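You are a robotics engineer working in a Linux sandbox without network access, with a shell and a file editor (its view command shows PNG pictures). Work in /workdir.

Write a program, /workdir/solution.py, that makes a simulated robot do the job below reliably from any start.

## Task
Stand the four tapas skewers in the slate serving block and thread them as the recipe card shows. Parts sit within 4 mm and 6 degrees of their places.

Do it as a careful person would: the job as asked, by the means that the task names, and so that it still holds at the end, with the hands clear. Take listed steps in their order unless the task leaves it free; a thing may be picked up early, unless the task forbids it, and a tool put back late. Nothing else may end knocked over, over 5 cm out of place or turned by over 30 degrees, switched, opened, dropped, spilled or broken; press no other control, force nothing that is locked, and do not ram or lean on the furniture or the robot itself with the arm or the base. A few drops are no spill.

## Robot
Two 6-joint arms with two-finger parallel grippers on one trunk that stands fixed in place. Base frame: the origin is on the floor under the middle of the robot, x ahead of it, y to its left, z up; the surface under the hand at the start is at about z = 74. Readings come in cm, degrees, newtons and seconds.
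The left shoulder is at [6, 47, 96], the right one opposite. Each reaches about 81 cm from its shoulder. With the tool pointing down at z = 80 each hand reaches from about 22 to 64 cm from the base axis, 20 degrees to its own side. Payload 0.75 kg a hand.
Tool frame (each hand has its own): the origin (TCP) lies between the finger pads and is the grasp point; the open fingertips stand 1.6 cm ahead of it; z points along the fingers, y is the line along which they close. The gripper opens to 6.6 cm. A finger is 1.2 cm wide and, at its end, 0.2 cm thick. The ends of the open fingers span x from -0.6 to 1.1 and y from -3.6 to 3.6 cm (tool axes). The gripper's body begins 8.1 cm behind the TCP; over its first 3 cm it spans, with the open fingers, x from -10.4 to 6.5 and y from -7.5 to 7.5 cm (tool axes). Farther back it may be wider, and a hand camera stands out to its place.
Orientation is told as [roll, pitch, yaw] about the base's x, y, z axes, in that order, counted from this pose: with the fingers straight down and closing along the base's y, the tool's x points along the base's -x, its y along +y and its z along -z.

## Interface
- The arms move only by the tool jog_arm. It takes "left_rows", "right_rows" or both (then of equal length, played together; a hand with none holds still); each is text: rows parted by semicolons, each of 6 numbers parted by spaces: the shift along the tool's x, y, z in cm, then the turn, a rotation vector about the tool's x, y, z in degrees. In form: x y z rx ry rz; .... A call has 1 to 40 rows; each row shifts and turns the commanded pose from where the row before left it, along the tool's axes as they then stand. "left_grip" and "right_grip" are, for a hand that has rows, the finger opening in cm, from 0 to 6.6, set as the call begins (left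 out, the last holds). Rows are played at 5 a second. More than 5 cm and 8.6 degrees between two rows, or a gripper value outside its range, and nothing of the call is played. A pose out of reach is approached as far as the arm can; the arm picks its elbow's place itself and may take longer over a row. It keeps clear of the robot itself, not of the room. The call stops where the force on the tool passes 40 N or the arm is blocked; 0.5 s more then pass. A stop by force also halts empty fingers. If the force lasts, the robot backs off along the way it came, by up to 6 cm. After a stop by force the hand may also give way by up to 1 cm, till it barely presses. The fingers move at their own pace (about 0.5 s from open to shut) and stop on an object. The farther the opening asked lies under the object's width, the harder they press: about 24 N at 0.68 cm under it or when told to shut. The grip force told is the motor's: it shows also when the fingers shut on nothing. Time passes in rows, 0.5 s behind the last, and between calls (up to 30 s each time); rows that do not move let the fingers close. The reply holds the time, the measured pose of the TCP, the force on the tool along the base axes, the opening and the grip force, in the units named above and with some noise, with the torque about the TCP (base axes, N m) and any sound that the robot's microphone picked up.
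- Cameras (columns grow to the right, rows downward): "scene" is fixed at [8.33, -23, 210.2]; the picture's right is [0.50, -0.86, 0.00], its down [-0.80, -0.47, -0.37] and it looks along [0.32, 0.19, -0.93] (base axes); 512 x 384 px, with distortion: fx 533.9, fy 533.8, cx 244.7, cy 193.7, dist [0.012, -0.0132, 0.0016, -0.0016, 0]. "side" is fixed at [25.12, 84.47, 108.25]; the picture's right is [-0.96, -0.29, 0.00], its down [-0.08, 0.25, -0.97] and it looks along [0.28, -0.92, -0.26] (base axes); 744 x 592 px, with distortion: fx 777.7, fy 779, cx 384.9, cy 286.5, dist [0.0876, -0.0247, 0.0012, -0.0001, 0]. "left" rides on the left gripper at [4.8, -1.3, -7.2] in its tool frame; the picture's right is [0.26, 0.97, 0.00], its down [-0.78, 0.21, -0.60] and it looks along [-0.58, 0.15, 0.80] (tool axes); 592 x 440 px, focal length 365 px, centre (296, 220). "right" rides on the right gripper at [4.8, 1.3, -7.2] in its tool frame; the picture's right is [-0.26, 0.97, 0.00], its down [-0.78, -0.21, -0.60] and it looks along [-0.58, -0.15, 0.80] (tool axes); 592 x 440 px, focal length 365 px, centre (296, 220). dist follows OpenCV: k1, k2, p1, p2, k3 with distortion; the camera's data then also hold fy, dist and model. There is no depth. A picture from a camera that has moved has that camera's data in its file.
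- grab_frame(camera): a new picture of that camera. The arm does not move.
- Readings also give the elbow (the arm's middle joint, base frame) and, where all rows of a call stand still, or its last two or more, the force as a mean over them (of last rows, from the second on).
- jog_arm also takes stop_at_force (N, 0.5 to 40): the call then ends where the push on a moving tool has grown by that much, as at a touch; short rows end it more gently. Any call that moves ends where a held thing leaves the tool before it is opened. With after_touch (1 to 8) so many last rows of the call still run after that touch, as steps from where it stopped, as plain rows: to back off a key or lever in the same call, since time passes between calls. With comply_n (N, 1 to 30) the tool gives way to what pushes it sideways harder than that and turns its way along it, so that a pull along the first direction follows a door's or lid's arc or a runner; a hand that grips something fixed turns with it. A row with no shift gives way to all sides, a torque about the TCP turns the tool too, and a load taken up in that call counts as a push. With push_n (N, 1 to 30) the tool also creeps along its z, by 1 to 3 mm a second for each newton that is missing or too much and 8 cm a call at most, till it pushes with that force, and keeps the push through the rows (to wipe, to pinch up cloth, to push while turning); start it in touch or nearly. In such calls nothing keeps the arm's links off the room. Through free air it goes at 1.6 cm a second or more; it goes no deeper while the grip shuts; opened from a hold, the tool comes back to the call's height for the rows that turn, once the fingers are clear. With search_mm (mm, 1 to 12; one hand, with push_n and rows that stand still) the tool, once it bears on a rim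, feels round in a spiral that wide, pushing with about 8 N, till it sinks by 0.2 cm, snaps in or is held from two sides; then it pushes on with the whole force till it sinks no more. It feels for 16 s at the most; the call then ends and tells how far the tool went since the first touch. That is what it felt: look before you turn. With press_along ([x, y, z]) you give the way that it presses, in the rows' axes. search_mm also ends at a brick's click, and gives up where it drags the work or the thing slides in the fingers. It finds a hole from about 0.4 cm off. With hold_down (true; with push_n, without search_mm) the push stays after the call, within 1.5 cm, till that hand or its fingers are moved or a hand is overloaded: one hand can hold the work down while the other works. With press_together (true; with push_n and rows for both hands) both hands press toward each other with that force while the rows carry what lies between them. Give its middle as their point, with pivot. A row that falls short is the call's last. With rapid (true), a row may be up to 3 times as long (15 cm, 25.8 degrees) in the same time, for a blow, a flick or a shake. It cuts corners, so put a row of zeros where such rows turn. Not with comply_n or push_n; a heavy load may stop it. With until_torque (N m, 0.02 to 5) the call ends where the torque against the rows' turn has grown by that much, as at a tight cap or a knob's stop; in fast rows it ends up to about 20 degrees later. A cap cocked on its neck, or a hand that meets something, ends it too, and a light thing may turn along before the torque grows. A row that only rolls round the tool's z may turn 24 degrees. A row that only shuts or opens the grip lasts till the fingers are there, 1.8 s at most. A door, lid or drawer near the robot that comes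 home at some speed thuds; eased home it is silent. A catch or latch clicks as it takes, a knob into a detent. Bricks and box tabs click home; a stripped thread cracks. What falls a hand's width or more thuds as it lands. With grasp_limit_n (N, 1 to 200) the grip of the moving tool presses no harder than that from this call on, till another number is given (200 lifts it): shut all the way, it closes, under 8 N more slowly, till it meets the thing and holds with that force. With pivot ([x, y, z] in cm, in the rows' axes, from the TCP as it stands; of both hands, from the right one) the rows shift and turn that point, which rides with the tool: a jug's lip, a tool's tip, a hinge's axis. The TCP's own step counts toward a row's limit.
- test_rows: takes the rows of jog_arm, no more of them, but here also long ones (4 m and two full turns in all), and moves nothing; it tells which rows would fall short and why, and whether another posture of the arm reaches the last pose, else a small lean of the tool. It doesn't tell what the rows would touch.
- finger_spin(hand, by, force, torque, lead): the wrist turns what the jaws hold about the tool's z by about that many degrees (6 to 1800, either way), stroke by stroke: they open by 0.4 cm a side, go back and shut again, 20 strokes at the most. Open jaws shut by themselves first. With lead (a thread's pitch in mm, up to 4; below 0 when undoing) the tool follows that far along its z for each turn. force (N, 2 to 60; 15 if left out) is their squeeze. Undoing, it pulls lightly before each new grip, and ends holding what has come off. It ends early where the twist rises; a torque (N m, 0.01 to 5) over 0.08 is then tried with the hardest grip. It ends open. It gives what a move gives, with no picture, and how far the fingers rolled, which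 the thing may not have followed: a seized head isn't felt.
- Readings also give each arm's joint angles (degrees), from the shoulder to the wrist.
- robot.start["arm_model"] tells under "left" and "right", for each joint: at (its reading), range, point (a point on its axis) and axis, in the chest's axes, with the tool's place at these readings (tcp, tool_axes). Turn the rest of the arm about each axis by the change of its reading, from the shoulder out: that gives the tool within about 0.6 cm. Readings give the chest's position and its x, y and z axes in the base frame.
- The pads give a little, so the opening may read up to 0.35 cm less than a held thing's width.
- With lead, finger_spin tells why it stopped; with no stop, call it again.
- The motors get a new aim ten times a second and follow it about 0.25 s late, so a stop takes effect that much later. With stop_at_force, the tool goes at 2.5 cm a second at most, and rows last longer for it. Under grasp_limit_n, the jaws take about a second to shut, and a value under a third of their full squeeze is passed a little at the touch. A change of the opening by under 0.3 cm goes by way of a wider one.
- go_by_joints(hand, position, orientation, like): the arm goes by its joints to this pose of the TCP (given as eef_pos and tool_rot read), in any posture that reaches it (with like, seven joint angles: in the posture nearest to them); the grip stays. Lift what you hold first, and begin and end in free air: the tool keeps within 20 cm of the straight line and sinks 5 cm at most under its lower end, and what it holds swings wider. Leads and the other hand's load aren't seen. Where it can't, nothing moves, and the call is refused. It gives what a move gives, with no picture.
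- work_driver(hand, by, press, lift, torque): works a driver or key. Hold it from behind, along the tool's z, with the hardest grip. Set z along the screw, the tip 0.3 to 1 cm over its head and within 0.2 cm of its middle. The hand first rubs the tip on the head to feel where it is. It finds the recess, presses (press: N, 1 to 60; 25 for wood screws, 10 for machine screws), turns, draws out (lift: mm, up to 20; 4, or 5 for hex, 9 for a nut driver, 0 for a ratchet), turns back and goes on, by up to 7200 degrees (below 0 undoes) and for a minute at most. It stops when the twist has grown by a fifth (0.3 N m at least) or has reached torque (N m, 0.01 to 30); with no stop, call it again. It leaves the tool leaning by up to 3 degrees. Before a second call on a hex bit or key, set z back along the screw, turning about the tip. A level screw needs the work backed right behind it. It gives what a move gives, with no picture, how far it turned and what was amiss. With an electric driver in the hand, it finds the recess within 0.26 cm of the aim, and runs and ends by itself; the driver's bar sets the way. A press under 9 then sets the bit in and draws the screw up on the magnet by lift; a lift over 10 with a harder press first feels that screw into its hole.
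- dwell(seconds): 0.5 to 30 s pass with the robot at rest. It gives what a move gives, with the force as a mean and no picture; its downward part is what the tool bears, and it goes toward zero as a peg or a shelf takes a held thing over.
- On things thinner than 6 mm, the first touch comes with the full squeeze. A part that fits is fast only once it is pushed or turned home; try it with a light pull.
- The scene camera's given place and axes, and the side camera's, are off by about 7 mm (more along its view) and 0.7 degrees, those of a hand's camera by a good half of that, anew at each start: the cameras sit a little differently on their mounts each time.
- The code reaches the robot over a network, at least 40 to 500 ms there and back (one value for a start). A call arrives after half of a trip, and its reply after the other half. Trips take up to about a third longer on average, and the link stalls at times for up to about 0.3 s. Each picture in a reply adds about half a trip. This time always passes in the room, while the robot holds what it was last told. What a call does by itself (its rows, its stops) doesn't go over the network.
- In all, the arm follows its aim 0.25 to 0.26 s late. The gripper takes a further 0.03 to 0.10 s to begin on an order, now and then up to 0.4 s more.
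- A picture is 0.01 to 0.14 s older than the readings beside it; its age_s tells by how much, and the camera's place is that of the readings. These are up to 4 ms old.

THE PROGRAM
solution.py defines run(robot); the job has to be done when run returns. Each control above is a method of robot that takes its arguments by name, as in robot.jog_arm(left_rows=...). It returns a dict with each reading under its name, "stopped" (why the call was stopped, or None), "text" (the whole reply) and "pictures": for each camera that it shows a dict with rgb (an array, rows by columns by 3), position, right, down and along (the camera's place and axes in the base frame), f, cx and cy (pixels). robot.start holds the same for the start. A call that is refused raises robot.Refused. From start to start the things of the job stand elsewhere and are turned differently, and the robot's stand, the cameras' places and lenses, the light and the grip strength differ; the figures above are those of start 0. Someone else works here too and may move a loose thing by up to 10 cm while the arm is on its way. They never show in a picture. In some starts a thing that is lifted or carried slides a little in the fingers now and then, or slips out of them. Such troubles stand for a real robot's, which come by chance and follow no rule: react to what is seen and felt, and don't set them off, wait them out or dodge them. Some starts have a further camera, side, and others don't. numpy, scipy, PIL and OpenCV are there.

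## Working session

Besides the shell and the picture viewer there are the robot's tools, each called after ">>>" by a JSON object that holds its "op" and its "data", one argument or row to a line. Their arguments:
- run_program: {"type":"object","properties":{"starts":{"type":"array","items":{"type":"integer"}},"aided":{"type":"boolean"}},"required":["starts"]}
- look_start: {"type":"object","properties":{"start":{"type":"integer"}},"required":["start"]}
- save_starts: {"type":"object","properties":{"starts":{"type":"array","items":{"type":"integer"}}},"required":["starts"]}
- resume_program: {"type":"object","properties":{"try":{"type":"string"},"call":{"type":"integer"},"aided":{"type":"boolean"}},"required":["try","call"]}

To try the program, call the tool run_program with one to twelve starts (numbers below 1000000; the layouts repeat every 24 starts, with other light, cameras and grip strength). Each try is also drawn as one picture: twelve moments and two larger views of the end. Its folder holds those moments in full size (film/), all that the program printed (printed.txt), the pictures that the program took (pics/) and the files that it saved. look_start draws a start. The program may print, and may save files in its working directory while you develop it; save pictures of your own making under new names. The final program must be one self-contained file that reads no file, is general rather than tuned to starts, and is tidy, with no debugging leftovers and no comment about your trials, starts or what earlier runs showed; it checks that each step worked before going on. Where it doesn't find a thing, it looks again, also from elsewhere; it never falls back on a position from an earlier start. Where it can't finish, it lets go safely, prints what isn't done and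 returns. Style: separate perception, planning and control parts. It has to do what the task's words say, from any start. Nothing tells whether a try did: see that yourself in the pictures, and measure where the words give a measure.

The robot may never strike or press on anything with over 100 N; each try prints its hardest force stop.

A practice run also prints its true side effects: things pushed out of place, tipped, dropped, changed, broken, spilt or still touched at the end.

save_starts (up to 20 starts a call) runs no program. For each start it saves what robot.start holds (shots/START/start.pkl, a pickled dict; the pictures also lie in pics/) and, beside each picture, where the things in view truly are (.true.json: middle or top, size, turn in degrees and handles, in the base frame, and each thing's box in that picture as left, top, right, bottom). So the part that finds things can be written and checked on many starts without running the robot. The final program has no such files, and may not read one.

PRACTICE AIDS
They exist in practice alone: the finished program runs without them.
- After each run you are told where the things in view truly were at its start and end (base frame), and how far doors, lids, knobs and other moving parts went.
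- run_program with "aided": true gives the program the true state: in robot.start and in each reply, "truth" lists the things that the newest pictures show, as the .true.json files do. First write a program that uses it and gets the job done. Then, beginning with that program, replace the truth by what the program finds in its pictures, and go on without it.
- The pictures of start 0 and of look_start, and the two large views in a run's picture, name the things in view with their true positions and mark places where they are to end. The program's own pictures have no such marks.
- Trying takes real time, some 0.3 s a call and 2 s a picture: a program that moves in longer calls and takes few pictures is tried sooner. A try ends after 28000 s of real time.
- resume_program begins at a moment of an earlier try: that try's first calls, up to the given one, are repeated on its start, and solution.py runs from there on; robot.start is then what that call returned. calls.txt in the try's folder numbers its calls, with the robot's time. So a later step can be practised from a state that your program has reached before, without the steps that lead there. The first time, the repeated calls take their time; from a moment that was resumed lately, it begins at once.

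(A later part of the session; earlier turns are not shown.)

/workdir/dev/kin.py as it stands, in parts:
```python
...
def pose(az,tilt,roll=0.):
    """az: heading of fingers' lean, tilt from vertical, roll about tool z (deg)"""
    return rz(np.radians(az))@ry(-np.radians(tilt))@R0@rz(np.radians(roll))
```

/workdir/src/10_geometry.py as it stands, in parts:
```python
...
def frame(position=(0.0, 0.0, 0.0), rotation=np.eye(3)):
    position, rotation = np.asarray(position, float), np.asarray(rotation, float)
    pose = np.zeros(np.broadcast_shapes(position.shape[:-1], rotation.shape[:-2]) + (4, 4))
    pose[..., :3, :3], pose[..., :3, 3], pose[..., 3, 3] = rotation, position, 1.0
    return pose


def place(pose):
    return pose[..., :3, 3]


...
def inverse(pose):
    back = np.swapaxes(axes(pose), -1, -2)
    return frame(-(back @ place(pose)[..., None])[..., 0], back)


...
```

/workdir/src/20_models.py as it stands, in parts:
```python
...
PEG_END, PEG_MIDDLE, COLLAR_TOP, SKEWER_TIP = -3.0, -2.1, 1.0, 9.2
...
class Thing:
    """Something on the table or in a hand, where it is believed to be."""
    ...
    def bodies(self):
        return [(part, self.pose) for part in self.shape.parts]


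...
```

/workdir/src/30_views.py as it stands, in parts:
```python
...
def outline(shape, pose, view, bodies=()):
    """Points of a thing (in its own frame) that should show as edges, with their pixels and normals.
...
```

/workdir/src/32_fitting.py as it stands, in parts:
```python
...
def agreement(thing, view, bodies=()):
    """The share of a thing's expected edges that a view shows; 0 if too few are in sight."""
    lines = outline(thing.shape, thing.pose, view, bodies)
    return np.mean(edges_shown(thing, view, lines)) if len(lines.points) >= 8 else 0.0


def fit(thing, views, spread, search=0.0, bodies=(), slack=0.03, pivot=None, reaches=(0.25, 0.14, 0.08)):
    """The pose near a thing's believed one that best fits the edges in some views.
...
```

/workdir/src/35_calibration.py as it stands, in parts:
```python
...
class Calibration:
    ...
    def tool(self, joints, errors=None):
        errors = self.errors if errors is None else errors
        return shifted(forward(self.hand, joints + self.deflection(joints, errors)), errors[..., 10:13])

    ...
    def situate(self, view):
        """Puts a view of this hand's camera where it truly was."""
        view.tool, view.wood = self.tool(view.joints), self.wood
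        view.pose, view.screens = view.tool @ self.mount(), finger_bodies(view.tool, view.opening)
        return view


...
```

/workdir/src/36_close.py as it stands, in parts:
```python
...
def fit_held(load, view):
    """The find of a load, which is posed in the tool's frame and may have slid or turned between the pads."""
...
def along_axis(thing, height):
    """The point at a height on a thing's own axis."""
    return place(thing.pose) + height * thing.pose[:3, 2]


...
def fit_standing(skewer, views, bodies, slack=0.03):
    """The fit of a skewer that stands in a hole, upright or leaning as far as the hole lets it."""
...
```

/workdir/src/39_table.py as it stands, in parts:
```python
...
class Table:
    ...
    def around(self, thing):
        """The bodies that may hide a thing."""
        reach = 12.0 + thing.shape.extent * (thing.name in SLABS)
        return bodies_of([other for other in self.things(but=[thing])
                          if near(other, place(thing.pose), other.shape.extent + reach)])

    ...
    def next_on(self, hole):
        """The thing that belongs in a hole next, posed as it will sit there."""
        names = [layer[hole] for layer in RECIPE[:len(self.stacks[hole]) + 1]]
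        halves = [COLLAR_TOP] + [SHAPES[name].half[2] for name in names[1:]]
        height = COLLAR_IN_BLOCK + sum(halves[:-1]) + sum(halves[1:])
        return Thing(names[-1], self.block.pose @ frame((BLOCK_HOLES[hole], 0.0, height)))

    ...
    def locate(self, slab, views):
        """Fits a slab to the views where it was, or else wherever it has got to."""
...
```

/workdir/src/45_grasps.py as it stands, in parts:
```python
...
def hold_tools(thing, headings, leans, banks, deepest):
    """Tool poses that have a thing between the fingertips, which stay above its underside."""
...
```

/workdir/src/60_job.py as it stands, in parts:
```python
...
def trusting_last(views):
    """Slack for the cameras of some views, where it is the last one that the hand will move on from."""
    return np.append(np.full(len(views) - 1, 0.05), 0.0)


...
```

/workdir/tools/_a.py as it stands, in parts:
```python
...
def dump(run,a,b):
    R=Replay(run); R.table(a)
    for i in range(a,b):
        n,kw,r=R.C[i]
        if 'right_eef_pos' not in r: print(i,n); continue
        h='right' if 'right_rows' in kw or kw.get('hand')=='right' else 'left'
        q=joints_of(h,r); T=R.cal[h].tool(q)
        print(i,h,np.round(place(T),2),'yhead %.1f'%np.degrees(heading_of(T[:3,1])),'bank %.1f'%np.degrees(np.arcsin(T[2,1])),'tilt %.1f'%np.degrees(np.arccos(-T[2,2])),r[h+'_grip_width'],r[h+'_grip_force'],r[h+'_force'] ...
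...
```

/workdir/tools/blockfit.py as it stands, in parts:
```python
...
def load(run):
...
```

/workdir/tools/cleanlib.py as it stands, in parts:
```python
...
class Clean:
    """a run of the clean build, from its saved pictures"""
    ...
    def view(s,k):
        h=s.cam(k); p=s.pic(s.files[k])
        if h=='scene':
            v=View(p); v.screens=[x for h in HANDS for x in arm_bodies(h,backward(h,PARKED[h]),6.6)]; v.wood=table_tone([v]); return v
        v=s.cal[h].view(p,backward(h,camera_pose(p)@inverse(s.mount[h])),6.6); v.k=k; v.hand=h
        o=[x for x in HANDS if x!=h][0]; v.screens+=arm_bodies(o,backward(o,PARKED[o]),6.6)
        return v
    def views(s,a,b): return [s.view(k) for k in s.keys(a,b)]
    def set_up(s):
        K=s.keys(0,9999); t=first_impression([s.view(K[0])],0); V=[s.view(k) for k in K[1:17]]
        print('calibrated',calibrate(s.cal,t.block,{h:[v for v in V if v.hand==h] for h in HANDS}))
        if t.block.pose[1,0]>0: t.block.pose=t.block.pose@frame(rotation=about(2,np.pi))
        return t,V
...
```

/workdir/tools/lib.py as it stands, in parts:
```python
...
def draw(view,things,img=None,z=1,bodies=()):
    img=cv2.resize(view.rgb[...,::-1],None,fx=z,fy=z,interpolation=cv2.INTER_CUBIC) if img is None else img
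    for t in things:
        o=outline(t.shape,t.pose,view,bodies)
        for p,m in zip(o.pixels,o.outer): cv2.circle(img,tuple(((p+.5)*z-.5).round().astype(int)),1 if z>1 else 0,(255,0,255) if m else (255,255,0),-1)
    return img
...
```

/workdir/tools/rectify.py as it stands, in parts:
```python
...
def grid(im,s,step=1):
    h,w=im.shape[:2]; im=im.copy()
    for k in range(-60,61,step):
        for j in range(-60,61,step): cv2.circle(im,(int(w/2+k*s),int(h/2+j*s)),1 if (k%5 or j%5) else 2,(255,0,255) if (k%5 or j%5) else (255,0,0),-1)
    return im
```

View /workdir/view/last.png

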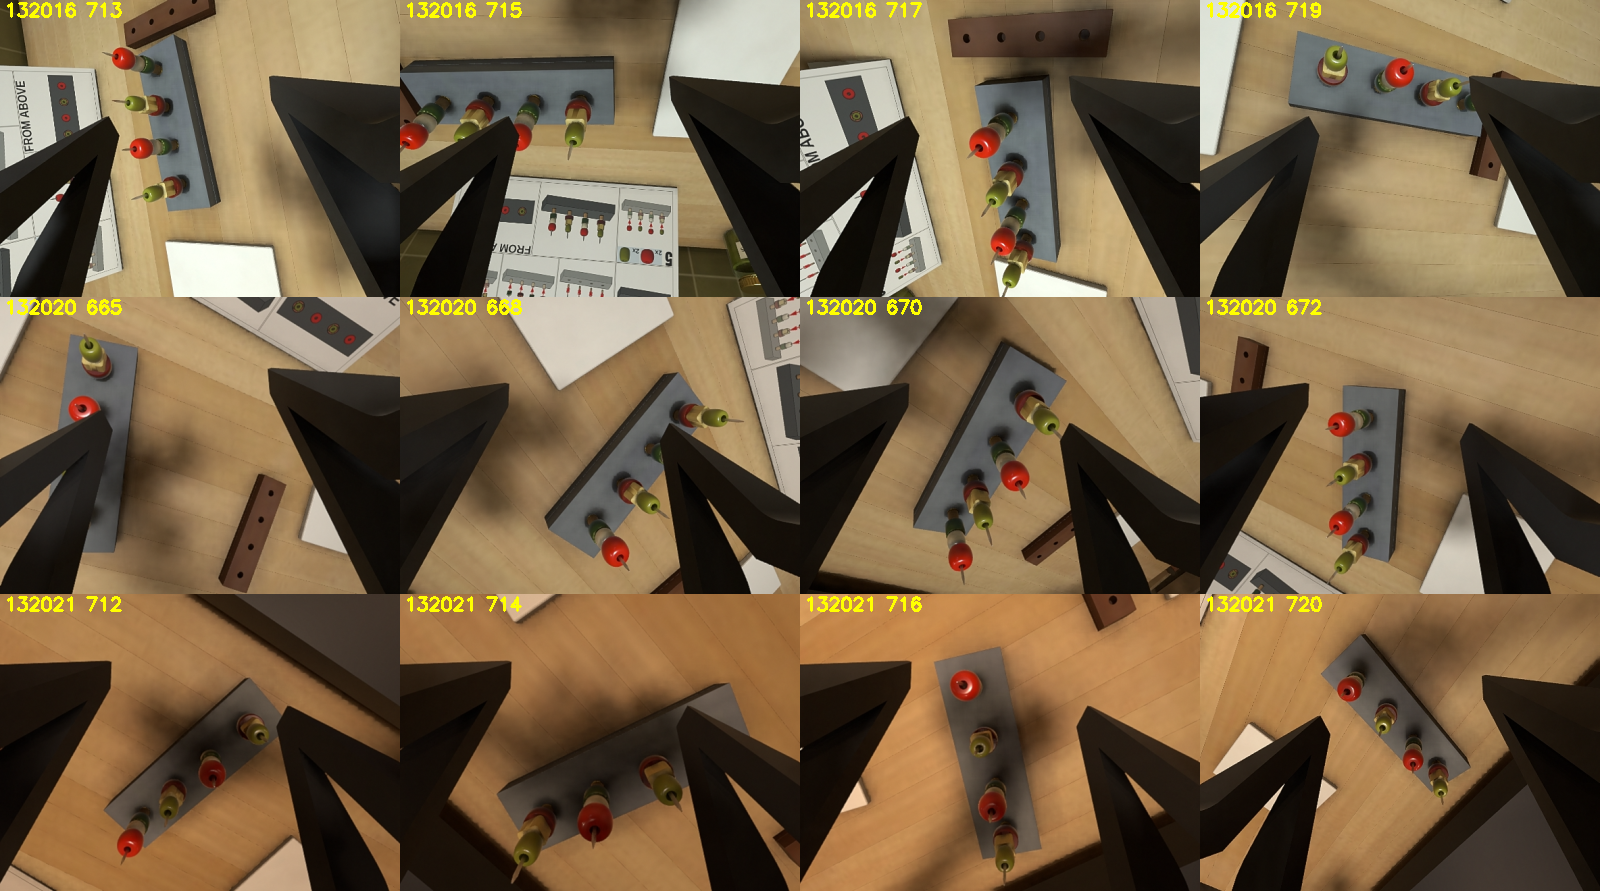

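```bash
cd /workdir; cat > tools/_b.py <<'E'
from cleanlib import *
ims=[]
R=Clean('038_start132019',132005)
for k in (505,507,509,511,526,541,556,572,586,613,617,623):
    im=cv2.resize(cv2.imread(R.files[k]),(444,330),interpolation=cv2.INTER_AREA); cv2.putText(im,f'{k}',(4,16),0,.6,(0,255,255),2); ims.append(im)
grid(ims,'cube',4)
E
./py tools/_b.py; cat src/36_close.py
```

```text
# =============================================================================
# Perception: things in the hand and right before it
# =============================================================================

def is_lying(thing):
    return tilt_of(thing.pose) > np.radians(15)


def own_heading(thing):
    """The heading that tells how a thing is turned; round things that stand have none to tell."""
    if is_lying(thing):
        return heading_of(thing.pose[:3, 2])
    return heading_of(thing.pose[:3, 0]) if thing.name == "manchego" else 0.0


def off_square(angle):
    """An angle less the nearest multiple of a quarter turn."""
    return (angle + np.pi / 4) % (np.pi / 2) - np.pi / 4


def pressed_side(load):
    """The direction, in a load's own frame, along which the pads press it."""
    across = load.pose[1, :3]
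    if load.name == "manchego" or abs(across[2]) > 0.8:
        return np.sign(across) * (np.abs(across) == np.abs(across).max())
    return unit(across * [1.0, 1.0, 0.0])


def pressed_width(load):
    return np.ptp(load.shape.parts[0].corners @ pressed_side(load))


def fit_held(load, view):
    """The find of a load, which is posed in the tool's frame and may have slid or turned between the pads."""
    centre = place(load.pose) * [1.0, 0.0, 1.0]
    squared = turn_between(axes(load.pose) @ pressed_side(load), [0.0, 1.0, 0.0]) @ axes(load.pose)
    swung = about(1, np.radians([8, -8, 18, -18, 32, -32, 50, -50, 70, -70, 90])) @ squared
    spread, best = np.array([*np.radians([3.0, 6.0, 3.0]), 0.25, 0.06, 0.25]), None
    for rotation, search in itertools.product([squared, axes(load.pose), *swung], (0.3, 1.0)):
        guess = Thing(load.name, view.tool @ frame(centre, rotation))
        found = fit(guess, [view], spread, search, slack=0.0, pivot=view.tool @ frame(centre))
        best = found if best is None or found.edges > best.edges + 0.04 else best
        if best.edges > CERTAIN:
            break
    # One picture tells little of distance, so a load that has not moved across the line of sight keeps most of it.
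    pose = inverse(view.tool) @ best.pose
    sight, shift = unit(centre - place(inverse(view.tool) @ view.pose)), place(pose) - centre
    if np.linalg.norm(np.cross(sight, shift)) < 0.2:
        pose = shifted(pose, -0.65 * (shift @ sight) * sight)
    return Find(best.edges, Thing(load.name, pose))


def along_axis(thing, height):
    """The point at a height on a thing's own axis."""
    return place(thing.pose) + height * thing.pose[:3, 2]


def upright_point(skewer, height):
    """Where a skewer's axis would pass a height above the floor if it stood upright in its hole."""
    return np.append(along_axis(skewer, PEG_MIDDLE)[:2], height)


def fit_standing(skewer, views, bodies, slack=0.03):
    """The fit of a skewer that stands in a hole, upright or leaning as far as the hole lets it."""
    foot, best = frame(along_axis(skewer, PEG_MIDDLE)), None
    leans = np.radians(np.concatenate([np.zeros((1, 3)), ring(4.5, count=8), ring(8.0, count=12)]))
    for pose in [skewer.pose, *(foot @ frame(rotation=turn(leans)) @ frame(-PEG_MIDDLE * UP))]:
        found = fit(Thing("skewer", pose), views, leeway(2.0, 0.0, 0.2, 0.12), 0.35, bodies, slack, foot, (0.12, 0.1, 0.07))
        best = found if best is None or found.edges > best.edges + 0.02 else best
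        if best.edges > CERTAIN:
            break
    return best


def fit_threaded(piece, views, bodies, slack=0.03):
    """The fit of a piece that sits on a skewer, a cube at whichever turn."""
    turns = np.radians(np.arange(0.0, 90.0, 15.0 if piece.name == "manchego" else 90.0))
    spread = leeway(2.5, 8.0 * (piece.name == "manchego"), 0.35, 0.12)
    return max((fit(Thing(piece.name, piece.pose @ frame(rotation=about(2, angle))), views, spread, search, bodies, slack)
                for angle in turns for search in (0.3, 0.8)), key=lambda found: found.edges)


def fit_seated(thing, views, bodies):
    """The find of a thing that should sit in a hole or on a skewer."""
    found = (fit_standing if thing.name == "skewer" else fit_threaded)(thing, views, bodies)
    return Find(found.edges * min(1.0, 0.5 + found.colour / 0.2), Thing(thing.name, found.pose))
```

View /workdir/view/cube.png

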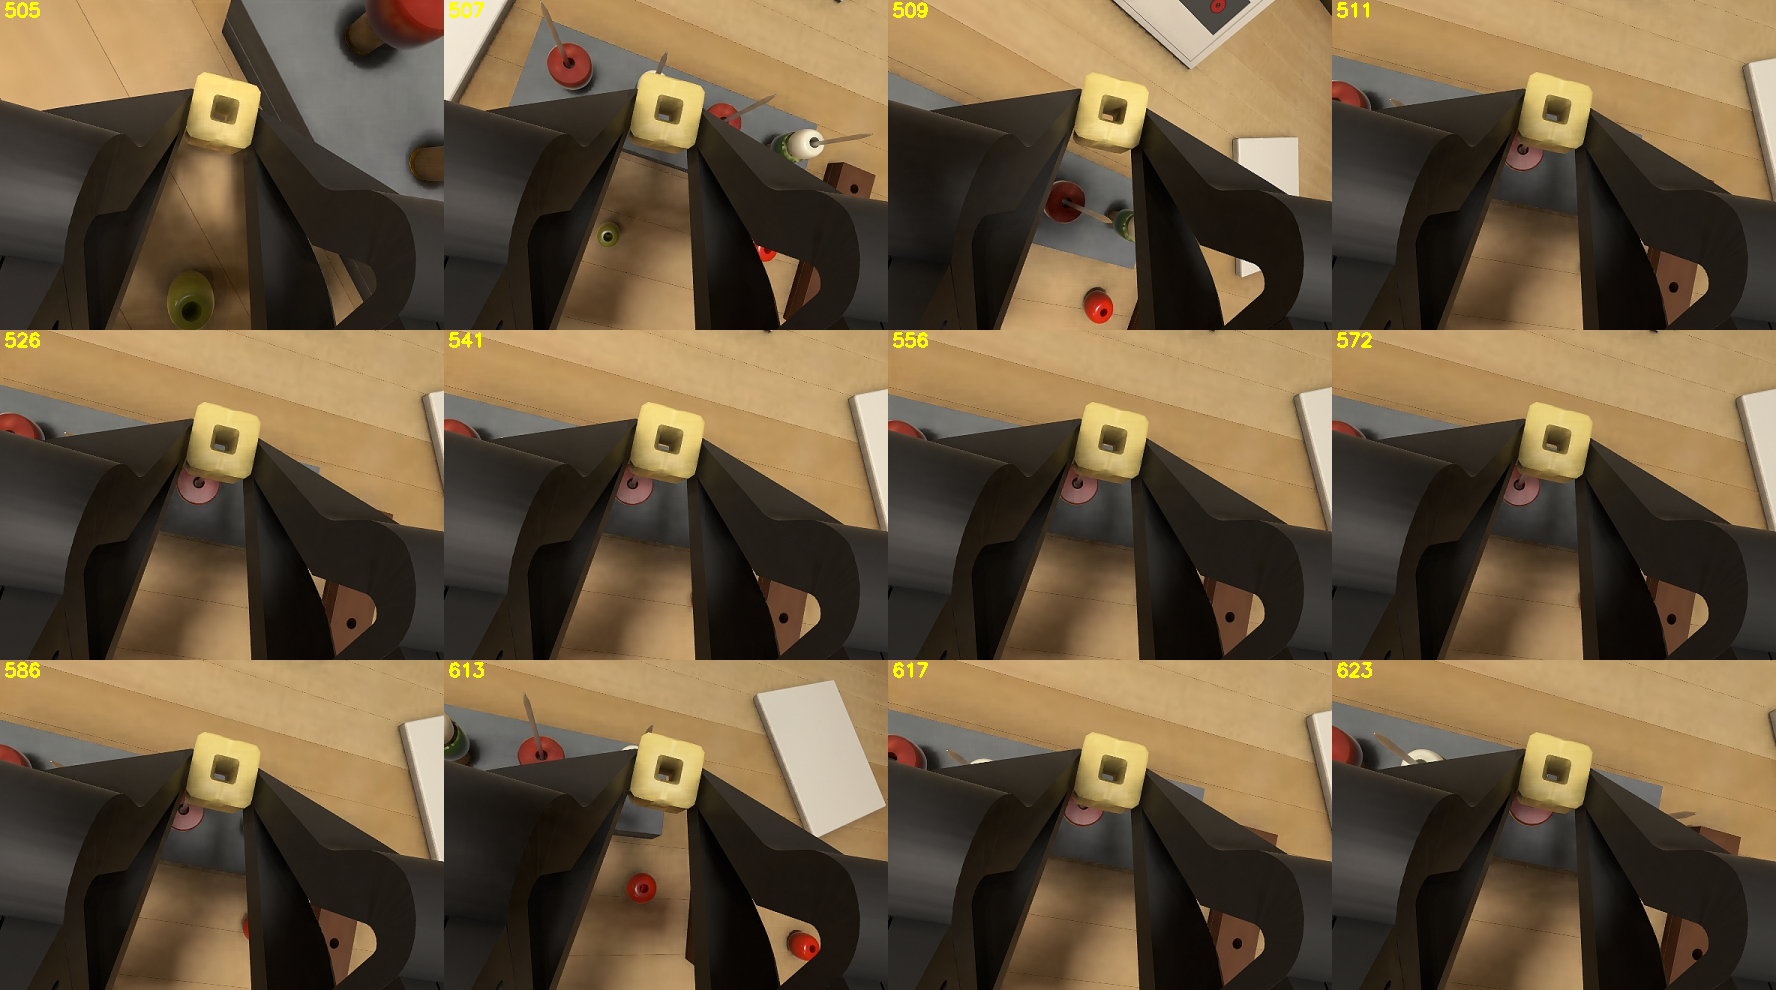

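```bash
cd /workdir; cat > tools/_b.py <<'E'
from cleanlib import *
R=Clean('038_start132019',132005)
t,V=R.set_up(); V+=R.views(56,99)
for s in t.slabs: t.locate(s,V)
for h in range(4):
    for k in range(2+h%2): t.stacks[h].append(t.next_on(h))
pickle.dump((t,R.cal),open('/tmp/t132019.pkl','wb'))
E
./py tools/_b.py; cat > tools/_c.py <<'E'
from cleanlib import *
R=Clean('038_start132019',132005); t,R.cal=pickle.load(open('/tmp/t132019.pkl','rb'))
def V(k):
    v=R.view(k); v.opening=1.95; return R.cal[v.hand].situate(v)
v=V(505); best=None
for lean in np.radians(np.arange(-55,56,5.)):
    g=inverse(hold_tools(Thing('manchego',np.eye(4)),np.zeros(1),np.array([lean]),np.zeros(1),.8))[0]
    f=fit(Thing('manchego',v.tool@g),[v],np.array([*np.radians([3.0, 6.0, 3.0]), 0.25, 0.06, 0.25]),.3,slack=0.,pivot=v.tool@frame(place(g)))
    if best is None or f.edges>best[0]: best=(f.edges,np.degrees(lean),g)
print(best[:2]); load=Thing('manchego',best[2])
sk=t.stacks[2][0]; up=along_axis(sk,SKEWER_TIP); print('upright tip',up); ims=[]
for ks in ((507,509,511),(522,524,526),(537,539,541),(552,554,556),(568,570,572),(582,584,586),(613,615,617)):
    W=[V(k) for k in ks]; fh=fit_held(load,W[-1]); load=fh.thing
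    for v in W: v.screens+=Thing('manchego',v.tool@load.pose).bodies()
    f=fit_standing(sk,W,t.around(sk),trusting_last(W)); sk.pose=f.pose
    print(ks,'held %.2f'%fh.merit,place(load.pose),load.pose[:3,2],'cube at',place(W[-1].tool@load.pose)-up,'| tip',along_axis(sk,SKEWER_TIP)-up,'foot',(along_axis(sk,PEG_MIDDLE)-up)[:2],'edges %.2f'%f.edges,[len(outline(sk.shape,sk.pose,v,t.around(sk)).points) for v in W],[round(float(agreement(sk,v,t.around(sk))),2) for v in W])
    if ks[0] in (507,522,613): ims+=[draw(v,[sk],bodies=t.around(sk)) for v in W]
grid(ims,'tips',3)
E
./py tools/_c.py
```

```text
calibrated True
(np.float64(0.9553275949982156), np.float64(-50.0))
upright tip [52.52  0.11 87.6 ]
(507, 509, 511) held 0.95 [0.32 0.01 1.11] [ 0.65 -0.   -0.76] cube at [ 0.2  -0.25  2.89] | tip [-0.    0.05  0.04] foot [-0.03  0.02] edges 0.97 [76, 74, 3] [0.98, 0.94, 0.0]
(522, 524, 526) held 0.95 [0.32 0.01 1.12] [ 0.65 -0.   -0.76] cube at [0.38 0.19 2.39] | tip [0.01 0.06 0.07] foot [-0.03  0.02] edges 0.97 [90, 80, 6] [0.98, 0.94, 0.0]
(537, 539, 541) held 0.95 [0.32 0.01 1.13] [ 0.65 -0.   -0.76] cube at [ 0.4  -0.32  3.23] | tip [0.04 0.06 0.06] foot [-0.01  0.04] edges 0.97 [84, 74, 9] [0.99, 0.98, 0.99]
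(552, 554, 556) held 0.95 [0.31 0.01 1.13] [ 0.65 -0.   -0.76] cube at [ 0.33 -0.36  3.25] | tip [-0.    0.08  0.07] foot [-0.04  0.03] edges 0.95 [89, 90, 10] [0.95, 0.94, 0.99]
(568, 570, 572) held 0.95 [0.31 0.01 1.14] [ 0.65 -0.   -0.76] cube at [ 0.5  -0.39  3.15] | tip [-0.    0.07  0.03] foot [-0.02  0.07] edges 0.97 [93, 65, 12] [0.53, 0.92, 0.94]
(582, 584, 586) held 0.95 [0.31 0.01 1.14] [ 0.65  0.   -0.76] cube at [ 0.22 -0.62  3.29] | tip [0.01 0.04 0.01] foot [-0.01  0.01] edges 0.97 [95, 53, 10] [0.84, 0.96, 0.73]
(613, 615, 617) held 0.95 [0.3  0.01 1.14] [ 0.65 -0.   -0.76] cube at [-0.1  -0.07  2.26] | tip [0.   0.04 0.02] foot [-0.04  0.01] edges 0.96 [85, 79, 0] [0.95, 0.98, 0.0]
```

```bash
cd /workdir; grep -c "did not go straight" runs/03[1-5]_*/printed.txt | awk -F: '$2>=3'; cat dev/trace.py | head -80; grep -h "enter" runs/03[3-5]_*/notes.txt | head -5
```

```text
runs/031_start60015/printed.txt:4
runs/031_start70009/printed.txt:6
runs/031_start70023/printed.txt:4
runs/032_start72008/printed.txt:8
runs/032_start72015/printed.txt:4
runs/033_start70016/printed.txt:3
runs/033_start84005/printed.txt:3
runs/034_start96005/printed.txt:4
runs/034_start96012/printed.txt:3
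runs/034_start96026/printed.txt:3
runs/035_start120039/printed.txt:6


def _trace():
    g = globals(); R = []
    def note(*a): R[0].note(*a)
    def tru(name, at):
        c = [t for t in R[0].truth or [] if SHORT.get(t['name']) == name]
        if not c: return ''
        t = min(c, key=lambda t: np.linalg.norm(np.array(t['centre']) - at)); return 'TRUE %s y%.0f t%.0f' % (t['centre'], t['yaw'], t['tilt'])
    def wrap(owner, name, before=None, after=None):
        f = g[name] if owner is None else getattr(owner, name)
        def w(*a, **k):
            if before: before(*a, **k)
            r = f(*a, **k)
            if after: after(r, *a, **k)
            return r
        if owner is None: g[name] = w
        else: setattr(owner, name, w)
    def show(t): return '%s %s t%.0f h%.0f' % (t.name, place(t.pose), np.degrees(tilt_of(t.pose)), np.degrees(own_heading(t)))
    def state(W):
        n = len(R[0].calls) - 1
        pickle.dump(dict(errors={h: c.errors for h, c in W.calibrations.items()}, wood={h: c.wood for h, c in W.calibrations.items()},
             slabs=[(t.name, t.pose) for t in W.table.slabs], loose=[(t.name, t.pose) for t in W.table.loose], stacks=[[(t.name, t.pose) for t in s] for s in W.table.stacks],
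             loads={h: a.load and (a.load.name, a.load.pose) for h, a in W.arms.items()}), open('state_%04d.pkl' % n, 'wb'))
    WP = []  # hooks_first
    import os
    START = int(os.getcwd().split('start')[-1]) if 'start' in os.getcwd() else -1
    if 'hooks' in g: g['hooks'](START, wrap, note, WP)
    wrap(Workplace, '__init__', after=lambda r, s, *a: WP.append(s))
    wrap(None, 'calibrate', after=lambda r, *a: note('calibrated', r))
    wrap(None, 'next_move', before=lambda *a: state(WP[0]), after=lambda m, *a: note('=== NONE' if m is None else '=== %s %s -> %s cost %.1f lean %.0f drop %.1f open %.1f' % (m.hand, show(m.thing), m.berth.hole if m.berth.hole is not None else place(m.berth.pose), m.cost, np.degrees(tilt_of(m.pick.tool)), m.way.drop, m.pick.opening)))
    wrap(Table, 'update', after=lambda r, s, v: note('update', len(v), 'views; missing', dict(s.missing()), 'stacks', [len(x) for x in s.stacks], 'blk', place(s.block.pose), [show(t) for t in s.loose if is_lying(t)]))
    wrap(Table, 'follow', after=lambda r, s, t, v, b: note(' follow %.2f' % r.merit, show(r.thing), 'd', place(r.thing.pose) - place(t.pose), len(v)))
    wrap(None, 'fit_seated', after=lambda r, t, v, b: note(' seated %.2f' % r.merit, t.name, place(r.thing.pose) - place(t.pose), 't%.1f' % np.degrees(tilt_of(r.thing.pose)), 'yaw %.1f' % np.degrees(off_square(own_heading(r.thing) - heading_of(WP[0].table.block.pose[:3, 0]))) if t.name == 'manchego' else '', len(v), tru(t.name, place(t.pose))))
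    wrap(Job, 'crooked_pieces', after=lambda r, s: (r or not s.table.open_holes()) and note(' tops', *['%s %.2f' % (k[-1].name, np.linalg.norm(way_home(k[-1], s.table))) for k in s.table.stacks if len(k) > 1], 'cubes', *['%.1f' % np.degrees(turn_on_block(p, s.table)) for k in s.table.stacks for p in k if p.name == 'manchego']))
    wrap(Reseating, 'size_up', after=lambda r, s, v: note(' close', s.thing.name, 'home', s.home, 'moved', place(s.thing.pose) - place(s.planned.pose), 'yaw %.1f' % np.degrees(off_square(own_heading(s.thing) - heading_of(s.table.block.pose[:3, 0]))) if s.thing.name == 'manchego' else ''))
    wrap(Reseating, 'take_hold', after=lambda r, s: note(' holds', place(r), 'w %.2f' % s.arm.opening))
    wrap(Handling, 'track', after=lambda r, s, v: note(' track', show(s.thing)))
    wrap(None, 'fit_held', after=lambda r, l, v: note(' held %.2f' % r.merit, place(r.thing.pose), 'moved %.2f %.1f' % (gap(l.pose, r.thing.pose)[0], np.degrees(gap(l.pose, r.thing.pose)[1])), 'axis', r.thing.pose[:3, 2], 'w %.2f' % v.opening))
    wrap(Handling, 'find_hole', after=lambda r, s, v: note(' hole', r - place(s.berth.pose) + UP, len(v)))
    wrap(None, 'fit_standing', after=lambda r, t, v, *a: len(a) > 1 and note(' tip %.2f' % r.edges, along_axis(Thing('skewer', r.pose), SKEWER_TIP) - along_axis(t, SKEWER_TIP), 't%.1f' % np.degrees(tilt_of(r.pose)), len(v), tru('skewer', place(t.pose))))
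    CR = []
    AIM = []
    def crept(r, s, *a, **k):
        if not AIM: return
        end, m = AIM; Rr = about(2, heading_of(m - SHOULDER[s.hand]))
        CR.append('%.0f,%.0f/%.2f' % (*((s.locate(end, sinking(s.calibration, s.joints, end, m[2] - 0.05)) - m) @ Rr)[:2] * 100, s.locate(end)[2] - m[2]))
    wrap(Arm, 'creep', after=crept)
    def entering(s, m): CR.clear(); AIM[:] = [carry(inverse(s.pointing(m)), m[None])[0], m]
    wrap(Handling, 'enter', before=entering, after=lambda r, s, m: (AIM.clear(), note(' enter', r, *CR, R[0].last.get(s.arm.hand + '_force'), 'p%.0f r%.0f' % tuple(np.degrees(s.arm.joints[[4, 3]])))))
    wrap(Handling, 'slide_home', after=lambda r, s, m, mid: note(' home', place(s.arm.tool) - place(s.pointing(mid - (s.berth.entry - ENTRY - s.way.drop) * UP)), R[0].last.get(s.arm.hand + '_force')))
    wrap(None, 'reseating_move', before=lambda *a: state(WP[0]), after=lambda m, c, t, hole, p: note('=== reseat', hole, show(p), m and '%s cost %.1f lean %.0f drop %.1f open %.1f' % (m.hand, m.cost, np.degrees(tilt_of(m.pick.tool)), m.way.drop, m.pick.opening)))
    wrap(Reseating, 'set_right', after=lambda r, s: note(' righted True'))
    wrap(None, 'lay_down', before=lambda w, a: note('=== lay down'))
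    for E in (Setback, Rethink):
        def init(s, *a, E=E): Exception.__init__(s, *a); note('!!!', E.__name__, *a)
        E.__init__ = init
    g['TROUBLES'] = (Setback,)
    inner = g['run']
    def run(robot):
        R.append(Recorder(robot))
        try: inner(R[0])
        except Exception:
            import traceback; note(traceback.format_exc()); print(traceback.format_exc()[-500:])
        WP and WP[0].table and state(WP[0]); R[0].save(); note('END cpu %.0f clock %.0f' % (time.process_time(), R[0].last.get('clock', 0)))
    g['run'] = run
_trace()
105  enter True 5,12/0.70 -22,2/0.75 -20,-5/0.79 1,-2/0.93 -4,3/0.92 11,1/-0.70 [0.5, 2.2, 2.2] p87 r-11
135  enter False 12,7/0.91 -21,9/1.00 -12,3/1.00 -2,12/-0.17 [-1.1, -2.0, 11.7] p84 r23
146  enter False -8,16/0.88 -7,-1/0.86 1,6/-0.04 [-2.1, -3.1, 12.5] p80 r24
174  enter True 39,-25/0.74 -34,-1/0.70 -15,3/0.65 -13,3/0.67 5,10/0.68 -2,12/0.70 -12,-1/0.73 -5,-1/-0.46 [-1.2, -0.4, 3.9] p75 r33
202  enter True -9,-10/0.78 -9,-2/0.80 10,-11/-0.65 [1.5, 0.1, 3.1] p59 r31
```

```bash
cd /workdir; python3 - <<'E'
import glob,re
n=0
for f in sorted(glob.glob('runs/03[1-5]_*/notes.txt')):
    cur=''
    for l in open(f):
        if '===' in l: cur=l.strip()
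        if ' enter ' in l and 'skewer' not in cur:
            n+=1
            if 'False' in l: print(f.split('/')[1],' '.join(cur.split()[2:4]),cur[cur.index('->'):][:30],'|',l.strip())
print(n)
E
awk 'NR>=465 && NR<=575' runs/038_start132019/calls.txt | awk '{printf "%s:%s%s ", $1, substr($4,1,1), ($2-p<10? sprintf("%.1f",$2-p):"L"); p=$2}'
```

```text
031_start50809 right chorizo -> 0 cost 12.1 lean 45 drop 2. | 223  enter False -13,1/0.12 17,-11/0.80 -27,-0/-0.07 5,-15/0.98 -12,-4/0.58 -10,-7/0.70 -8,-4/0.73 2,14/0.84 -25,10/-0.03 -8,12/-0.12 [-1.6, -1.3, 6.7] p36 r10
031_start70012 left chorizo -> 2 cost 4.5 lean 40 drop 0.0 | 228  enter False -1,8/0.44 -18,-3/0.66 12,-11/0.84 -23,12/0.41 19,-7/0.81 4,0/0.76 -5,0/0.57 -6,6/-0.30 [0.3, 0.5, 0.4] p48 r34
031_start70023 left onion -> 1 cost 2.1 lean 20 drop 0.0 | 614  enter False -15,84/0.70 -18,15/0.12 -27,15/0.77 -9,14/0.82 -10,14/0.83 -10,14/0.84 12,14/0.92 -32,15/0.49 -19,15/0.59 -24,59/-0.00 [-0.9, 0.8, 7.4] p63 r-4
031_start70023 left onion -> 1 cost 2.1 lean 20 drop 0.0 | 632  enter False -40,70/0.83 -4,20/0.88 -22,24/0.19 -37,23/0.65 -24,20/0.74 1,21/0.79 -18,13/0.59 -11,21/0.66 -11,21/0.67 -4,49/-0.01 [-5.7, 4.6, 6.2] p63 r-3
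031_start70023 left onion -> 1 cost 2.1 lean 20 drop 0.0 | 650  enter False -14,73/1.06 -12,45/1.07 1,42/1.12 -24,33/0.98 -9,33/1.05 -9,32/1.08 3,31/0.85 -7,36/0.77 -15,28/0.71 -2,57/-0.07 [-2.6, 2.6, 6.2] p63 r-3
031_start70023 left onion -> 1 cost 2.1 lean 20 drop 0.0 | 668  enter False -56,57/0.85 5,42/0.63 -51,41/-0.04 -27,29/0.93 -24,24/0.73 -7,22/0.81 -7,22/0.68 -6,22/0.64 -22,26/0.62 -17,61/-0.07 [2.3, -1.5, 7.2] p68 r-3
032_start72000 left onion -> 1 cost 2.0 lean 25 drop 0.0 | 486  enter False 13,-13/-0.14 10,8/1.26 3,11/1.24 -7,10/1.23 -12,4/1.03 -0,-0/1.09 -5,-7/-0.10 [0.6, 0.0, 1.8] p61 r-3
032_start72002 left chorizo -> 2 cost 5.1 lean 35 drop 0.0 | 292  enter False 33,-13/0.88 -4,-6/0.69 15,11/1.16 4,8/1.30 1,0/1.71 28,0/-0.18 [0.4, -1.1, 1.4] p61 r-31
032_start72002 left olive -> 2 cost 3.3 lean 30 drop 0.0 | 681  enter False 4,8/0.44 -19,-6/0.27 21,-16/0.75 -4,8/0.32 -4,10/0.62 2,-3/0.40 -7,-13/-0.12 [-2.9, 2.2, 0.0] p54 r7
032_start72025 left olive -> 2 cost 10.8 lean 55 drop 0. | 555  enter False 23,2/0.18 -6,7/0.53 4,6/0.83 -2,-1/0.64 5,-14/-0.07 [-0.1, 0.3, 1.5] p29 r4
033_start84005 right gherkin -> 1 cost 5.0 lean 35 drop 0.0 | 279  enter False 2,-5/0.59 4,6/0.34 -13,4/0.62 37,8/0.98 -10,1/0.54 -3,-3/0.73 4,-5/-0.22 [1.9, 3.4, 0.9] p63 r-11
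034_start96000 right gherkin -> 3 cost 5.7 lean 40 drop 0.0 | 325  enter False -5,-9/0.77 4,-5/0.83 4,-5/0.85 4,2/0.86 -11,-2/0.72 -2,1/0.85 6,-1/-0.24 [1.3, 0.4, 2.3] p43 r1
034_start96012 left chorizo -> 0 cost 3.7 lean 30 drop 0.0 | 311  enter False 44,-17/1.30 -3,-15/0.40 -6,-11/0.91 37,10/1.67 4,8/-0.59 -9,6/2.50 -8,4/1.23 [-0.7, 0.4, 1.7] p76 r6
034_start96012 left olive -> 2 cost 3.3 lean 30 drop 0.0 | 704  enter False 5,-0/0.79 -10,-3/0.70 2,-7/0.96 -5,-6/0.90 -5,-6/0.90 -7,-6/0.91 -6,-6/0.94 -0,-6/0.65 -1,-5/0.67 12,8/-0.26 [1.6, -0.6, 0.9] p54 r0
035_start120002 left gherkin -> 1 cost 2.3 lean 15 drop 0.0 | 382  enter False 29,7/0.65 -2,0/0.31 17,-1/-0.17 [0.7, -0.5, 1.1] p70 r-6
035_start120025 right chorizo -> 0 cost 11.7 lean 45 drop 2. | 231  enter False -7,11/0.76 8,-4/0.94 -11,9/0.44 9,7/1.06 -18,-10/0.36 16,-2/1.05 -3,8/1.11 -9,2/0.99 -2,1/1.06 -2,5/-0.12 [1.5, 0.8, 0.8] p38 r-5
035_start120026 right onion -> 1 cost 11.1 lean 55 drop 0. | 454  enter False 6,4/0.57 3,-7/0.99 4,-4/1.07 -4,-5/1.16 16,7/1.76 4,10/1.66 9,4/2.11 21,9/0.09 [0.6, 0.5, 2.0] p32 r-8
035_start120039 left gherkin -> 1 cost 3.5 lean 20 drop 0.0 | 617  enter False 21,-22/1.09 -8,10/1.17 0,5/1.34 2,6/1.37 -5,1/1.41 1,4/-0.14 [-1.2, 0.9, 0.5] p70 r-13
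723
465:jL 466:j1.4 467:j1.2 468:j1.1 469:j1.2 470:j1.2 471:j2.5 472:j1.6 473:j3.0 474:g0.0 475:j2.7 476:g0.1 477:j2.3 478:g0.1 479:j1.6 480:j1.6 481:j1.2 482:j1.1 483:j1.2 484:j1.2 485:j2.7 486:j1.6 487:j2.8 488:g0.0 489:j2.7 490:g0.0 491:j2.2 492:g0.1 493:j1.5 494:j1.4 495:j1.2 496:j1.1 497:j1.2 498:j1.3 499:j1.1 500:j2.8 501:j1.8 502:j2.8 503:g0.0 504:j2.6 505:g0.1 506:j2.2 507:g0.1 508:j1.5 509:j1.6 510:j1.4 511:j1.1 512:j1.2 513:j1.2 514:j1.1 515:j2.8 516:j1.7 517:j3.2 518:g0.1 519:j2.6 520:g0.1 521:j2.6 522:g0.1 523:j1.5 524:j1.4 525:j1.3 526:j1.2 527:j1.1 528:j1.2 529:j3.2 530:j1.5 531:j3.0 532:g0.1 533:j3.2 534:g0.1 535:j2.4 536:g0.1 537:j1.5 538:j1.4 539:j1.4 540:j1.2 541:j1.2 542:j1.1 543:j1.2 544:j1.1 545:j1.3 546:j2.5 547:j1.6 548:j1.2 549:j1.1 550:j1.4 551:g0.8 552:j3.9 553:g0.0 554:j4.4 555:g0.1 556:j4.3 557:j4.6 558:g0.1 559:j4.9 560:j8.6 561:j1.2 562:g0.0 563:j2.6 564:g0.1 565:j3.0 566:g0.1 567:j1.5 568:j1.4 569:j1.1 570:j1.2 571:j1.6 572:g0.1 573:j2.2 574:j2.3 575:j2.0 
```

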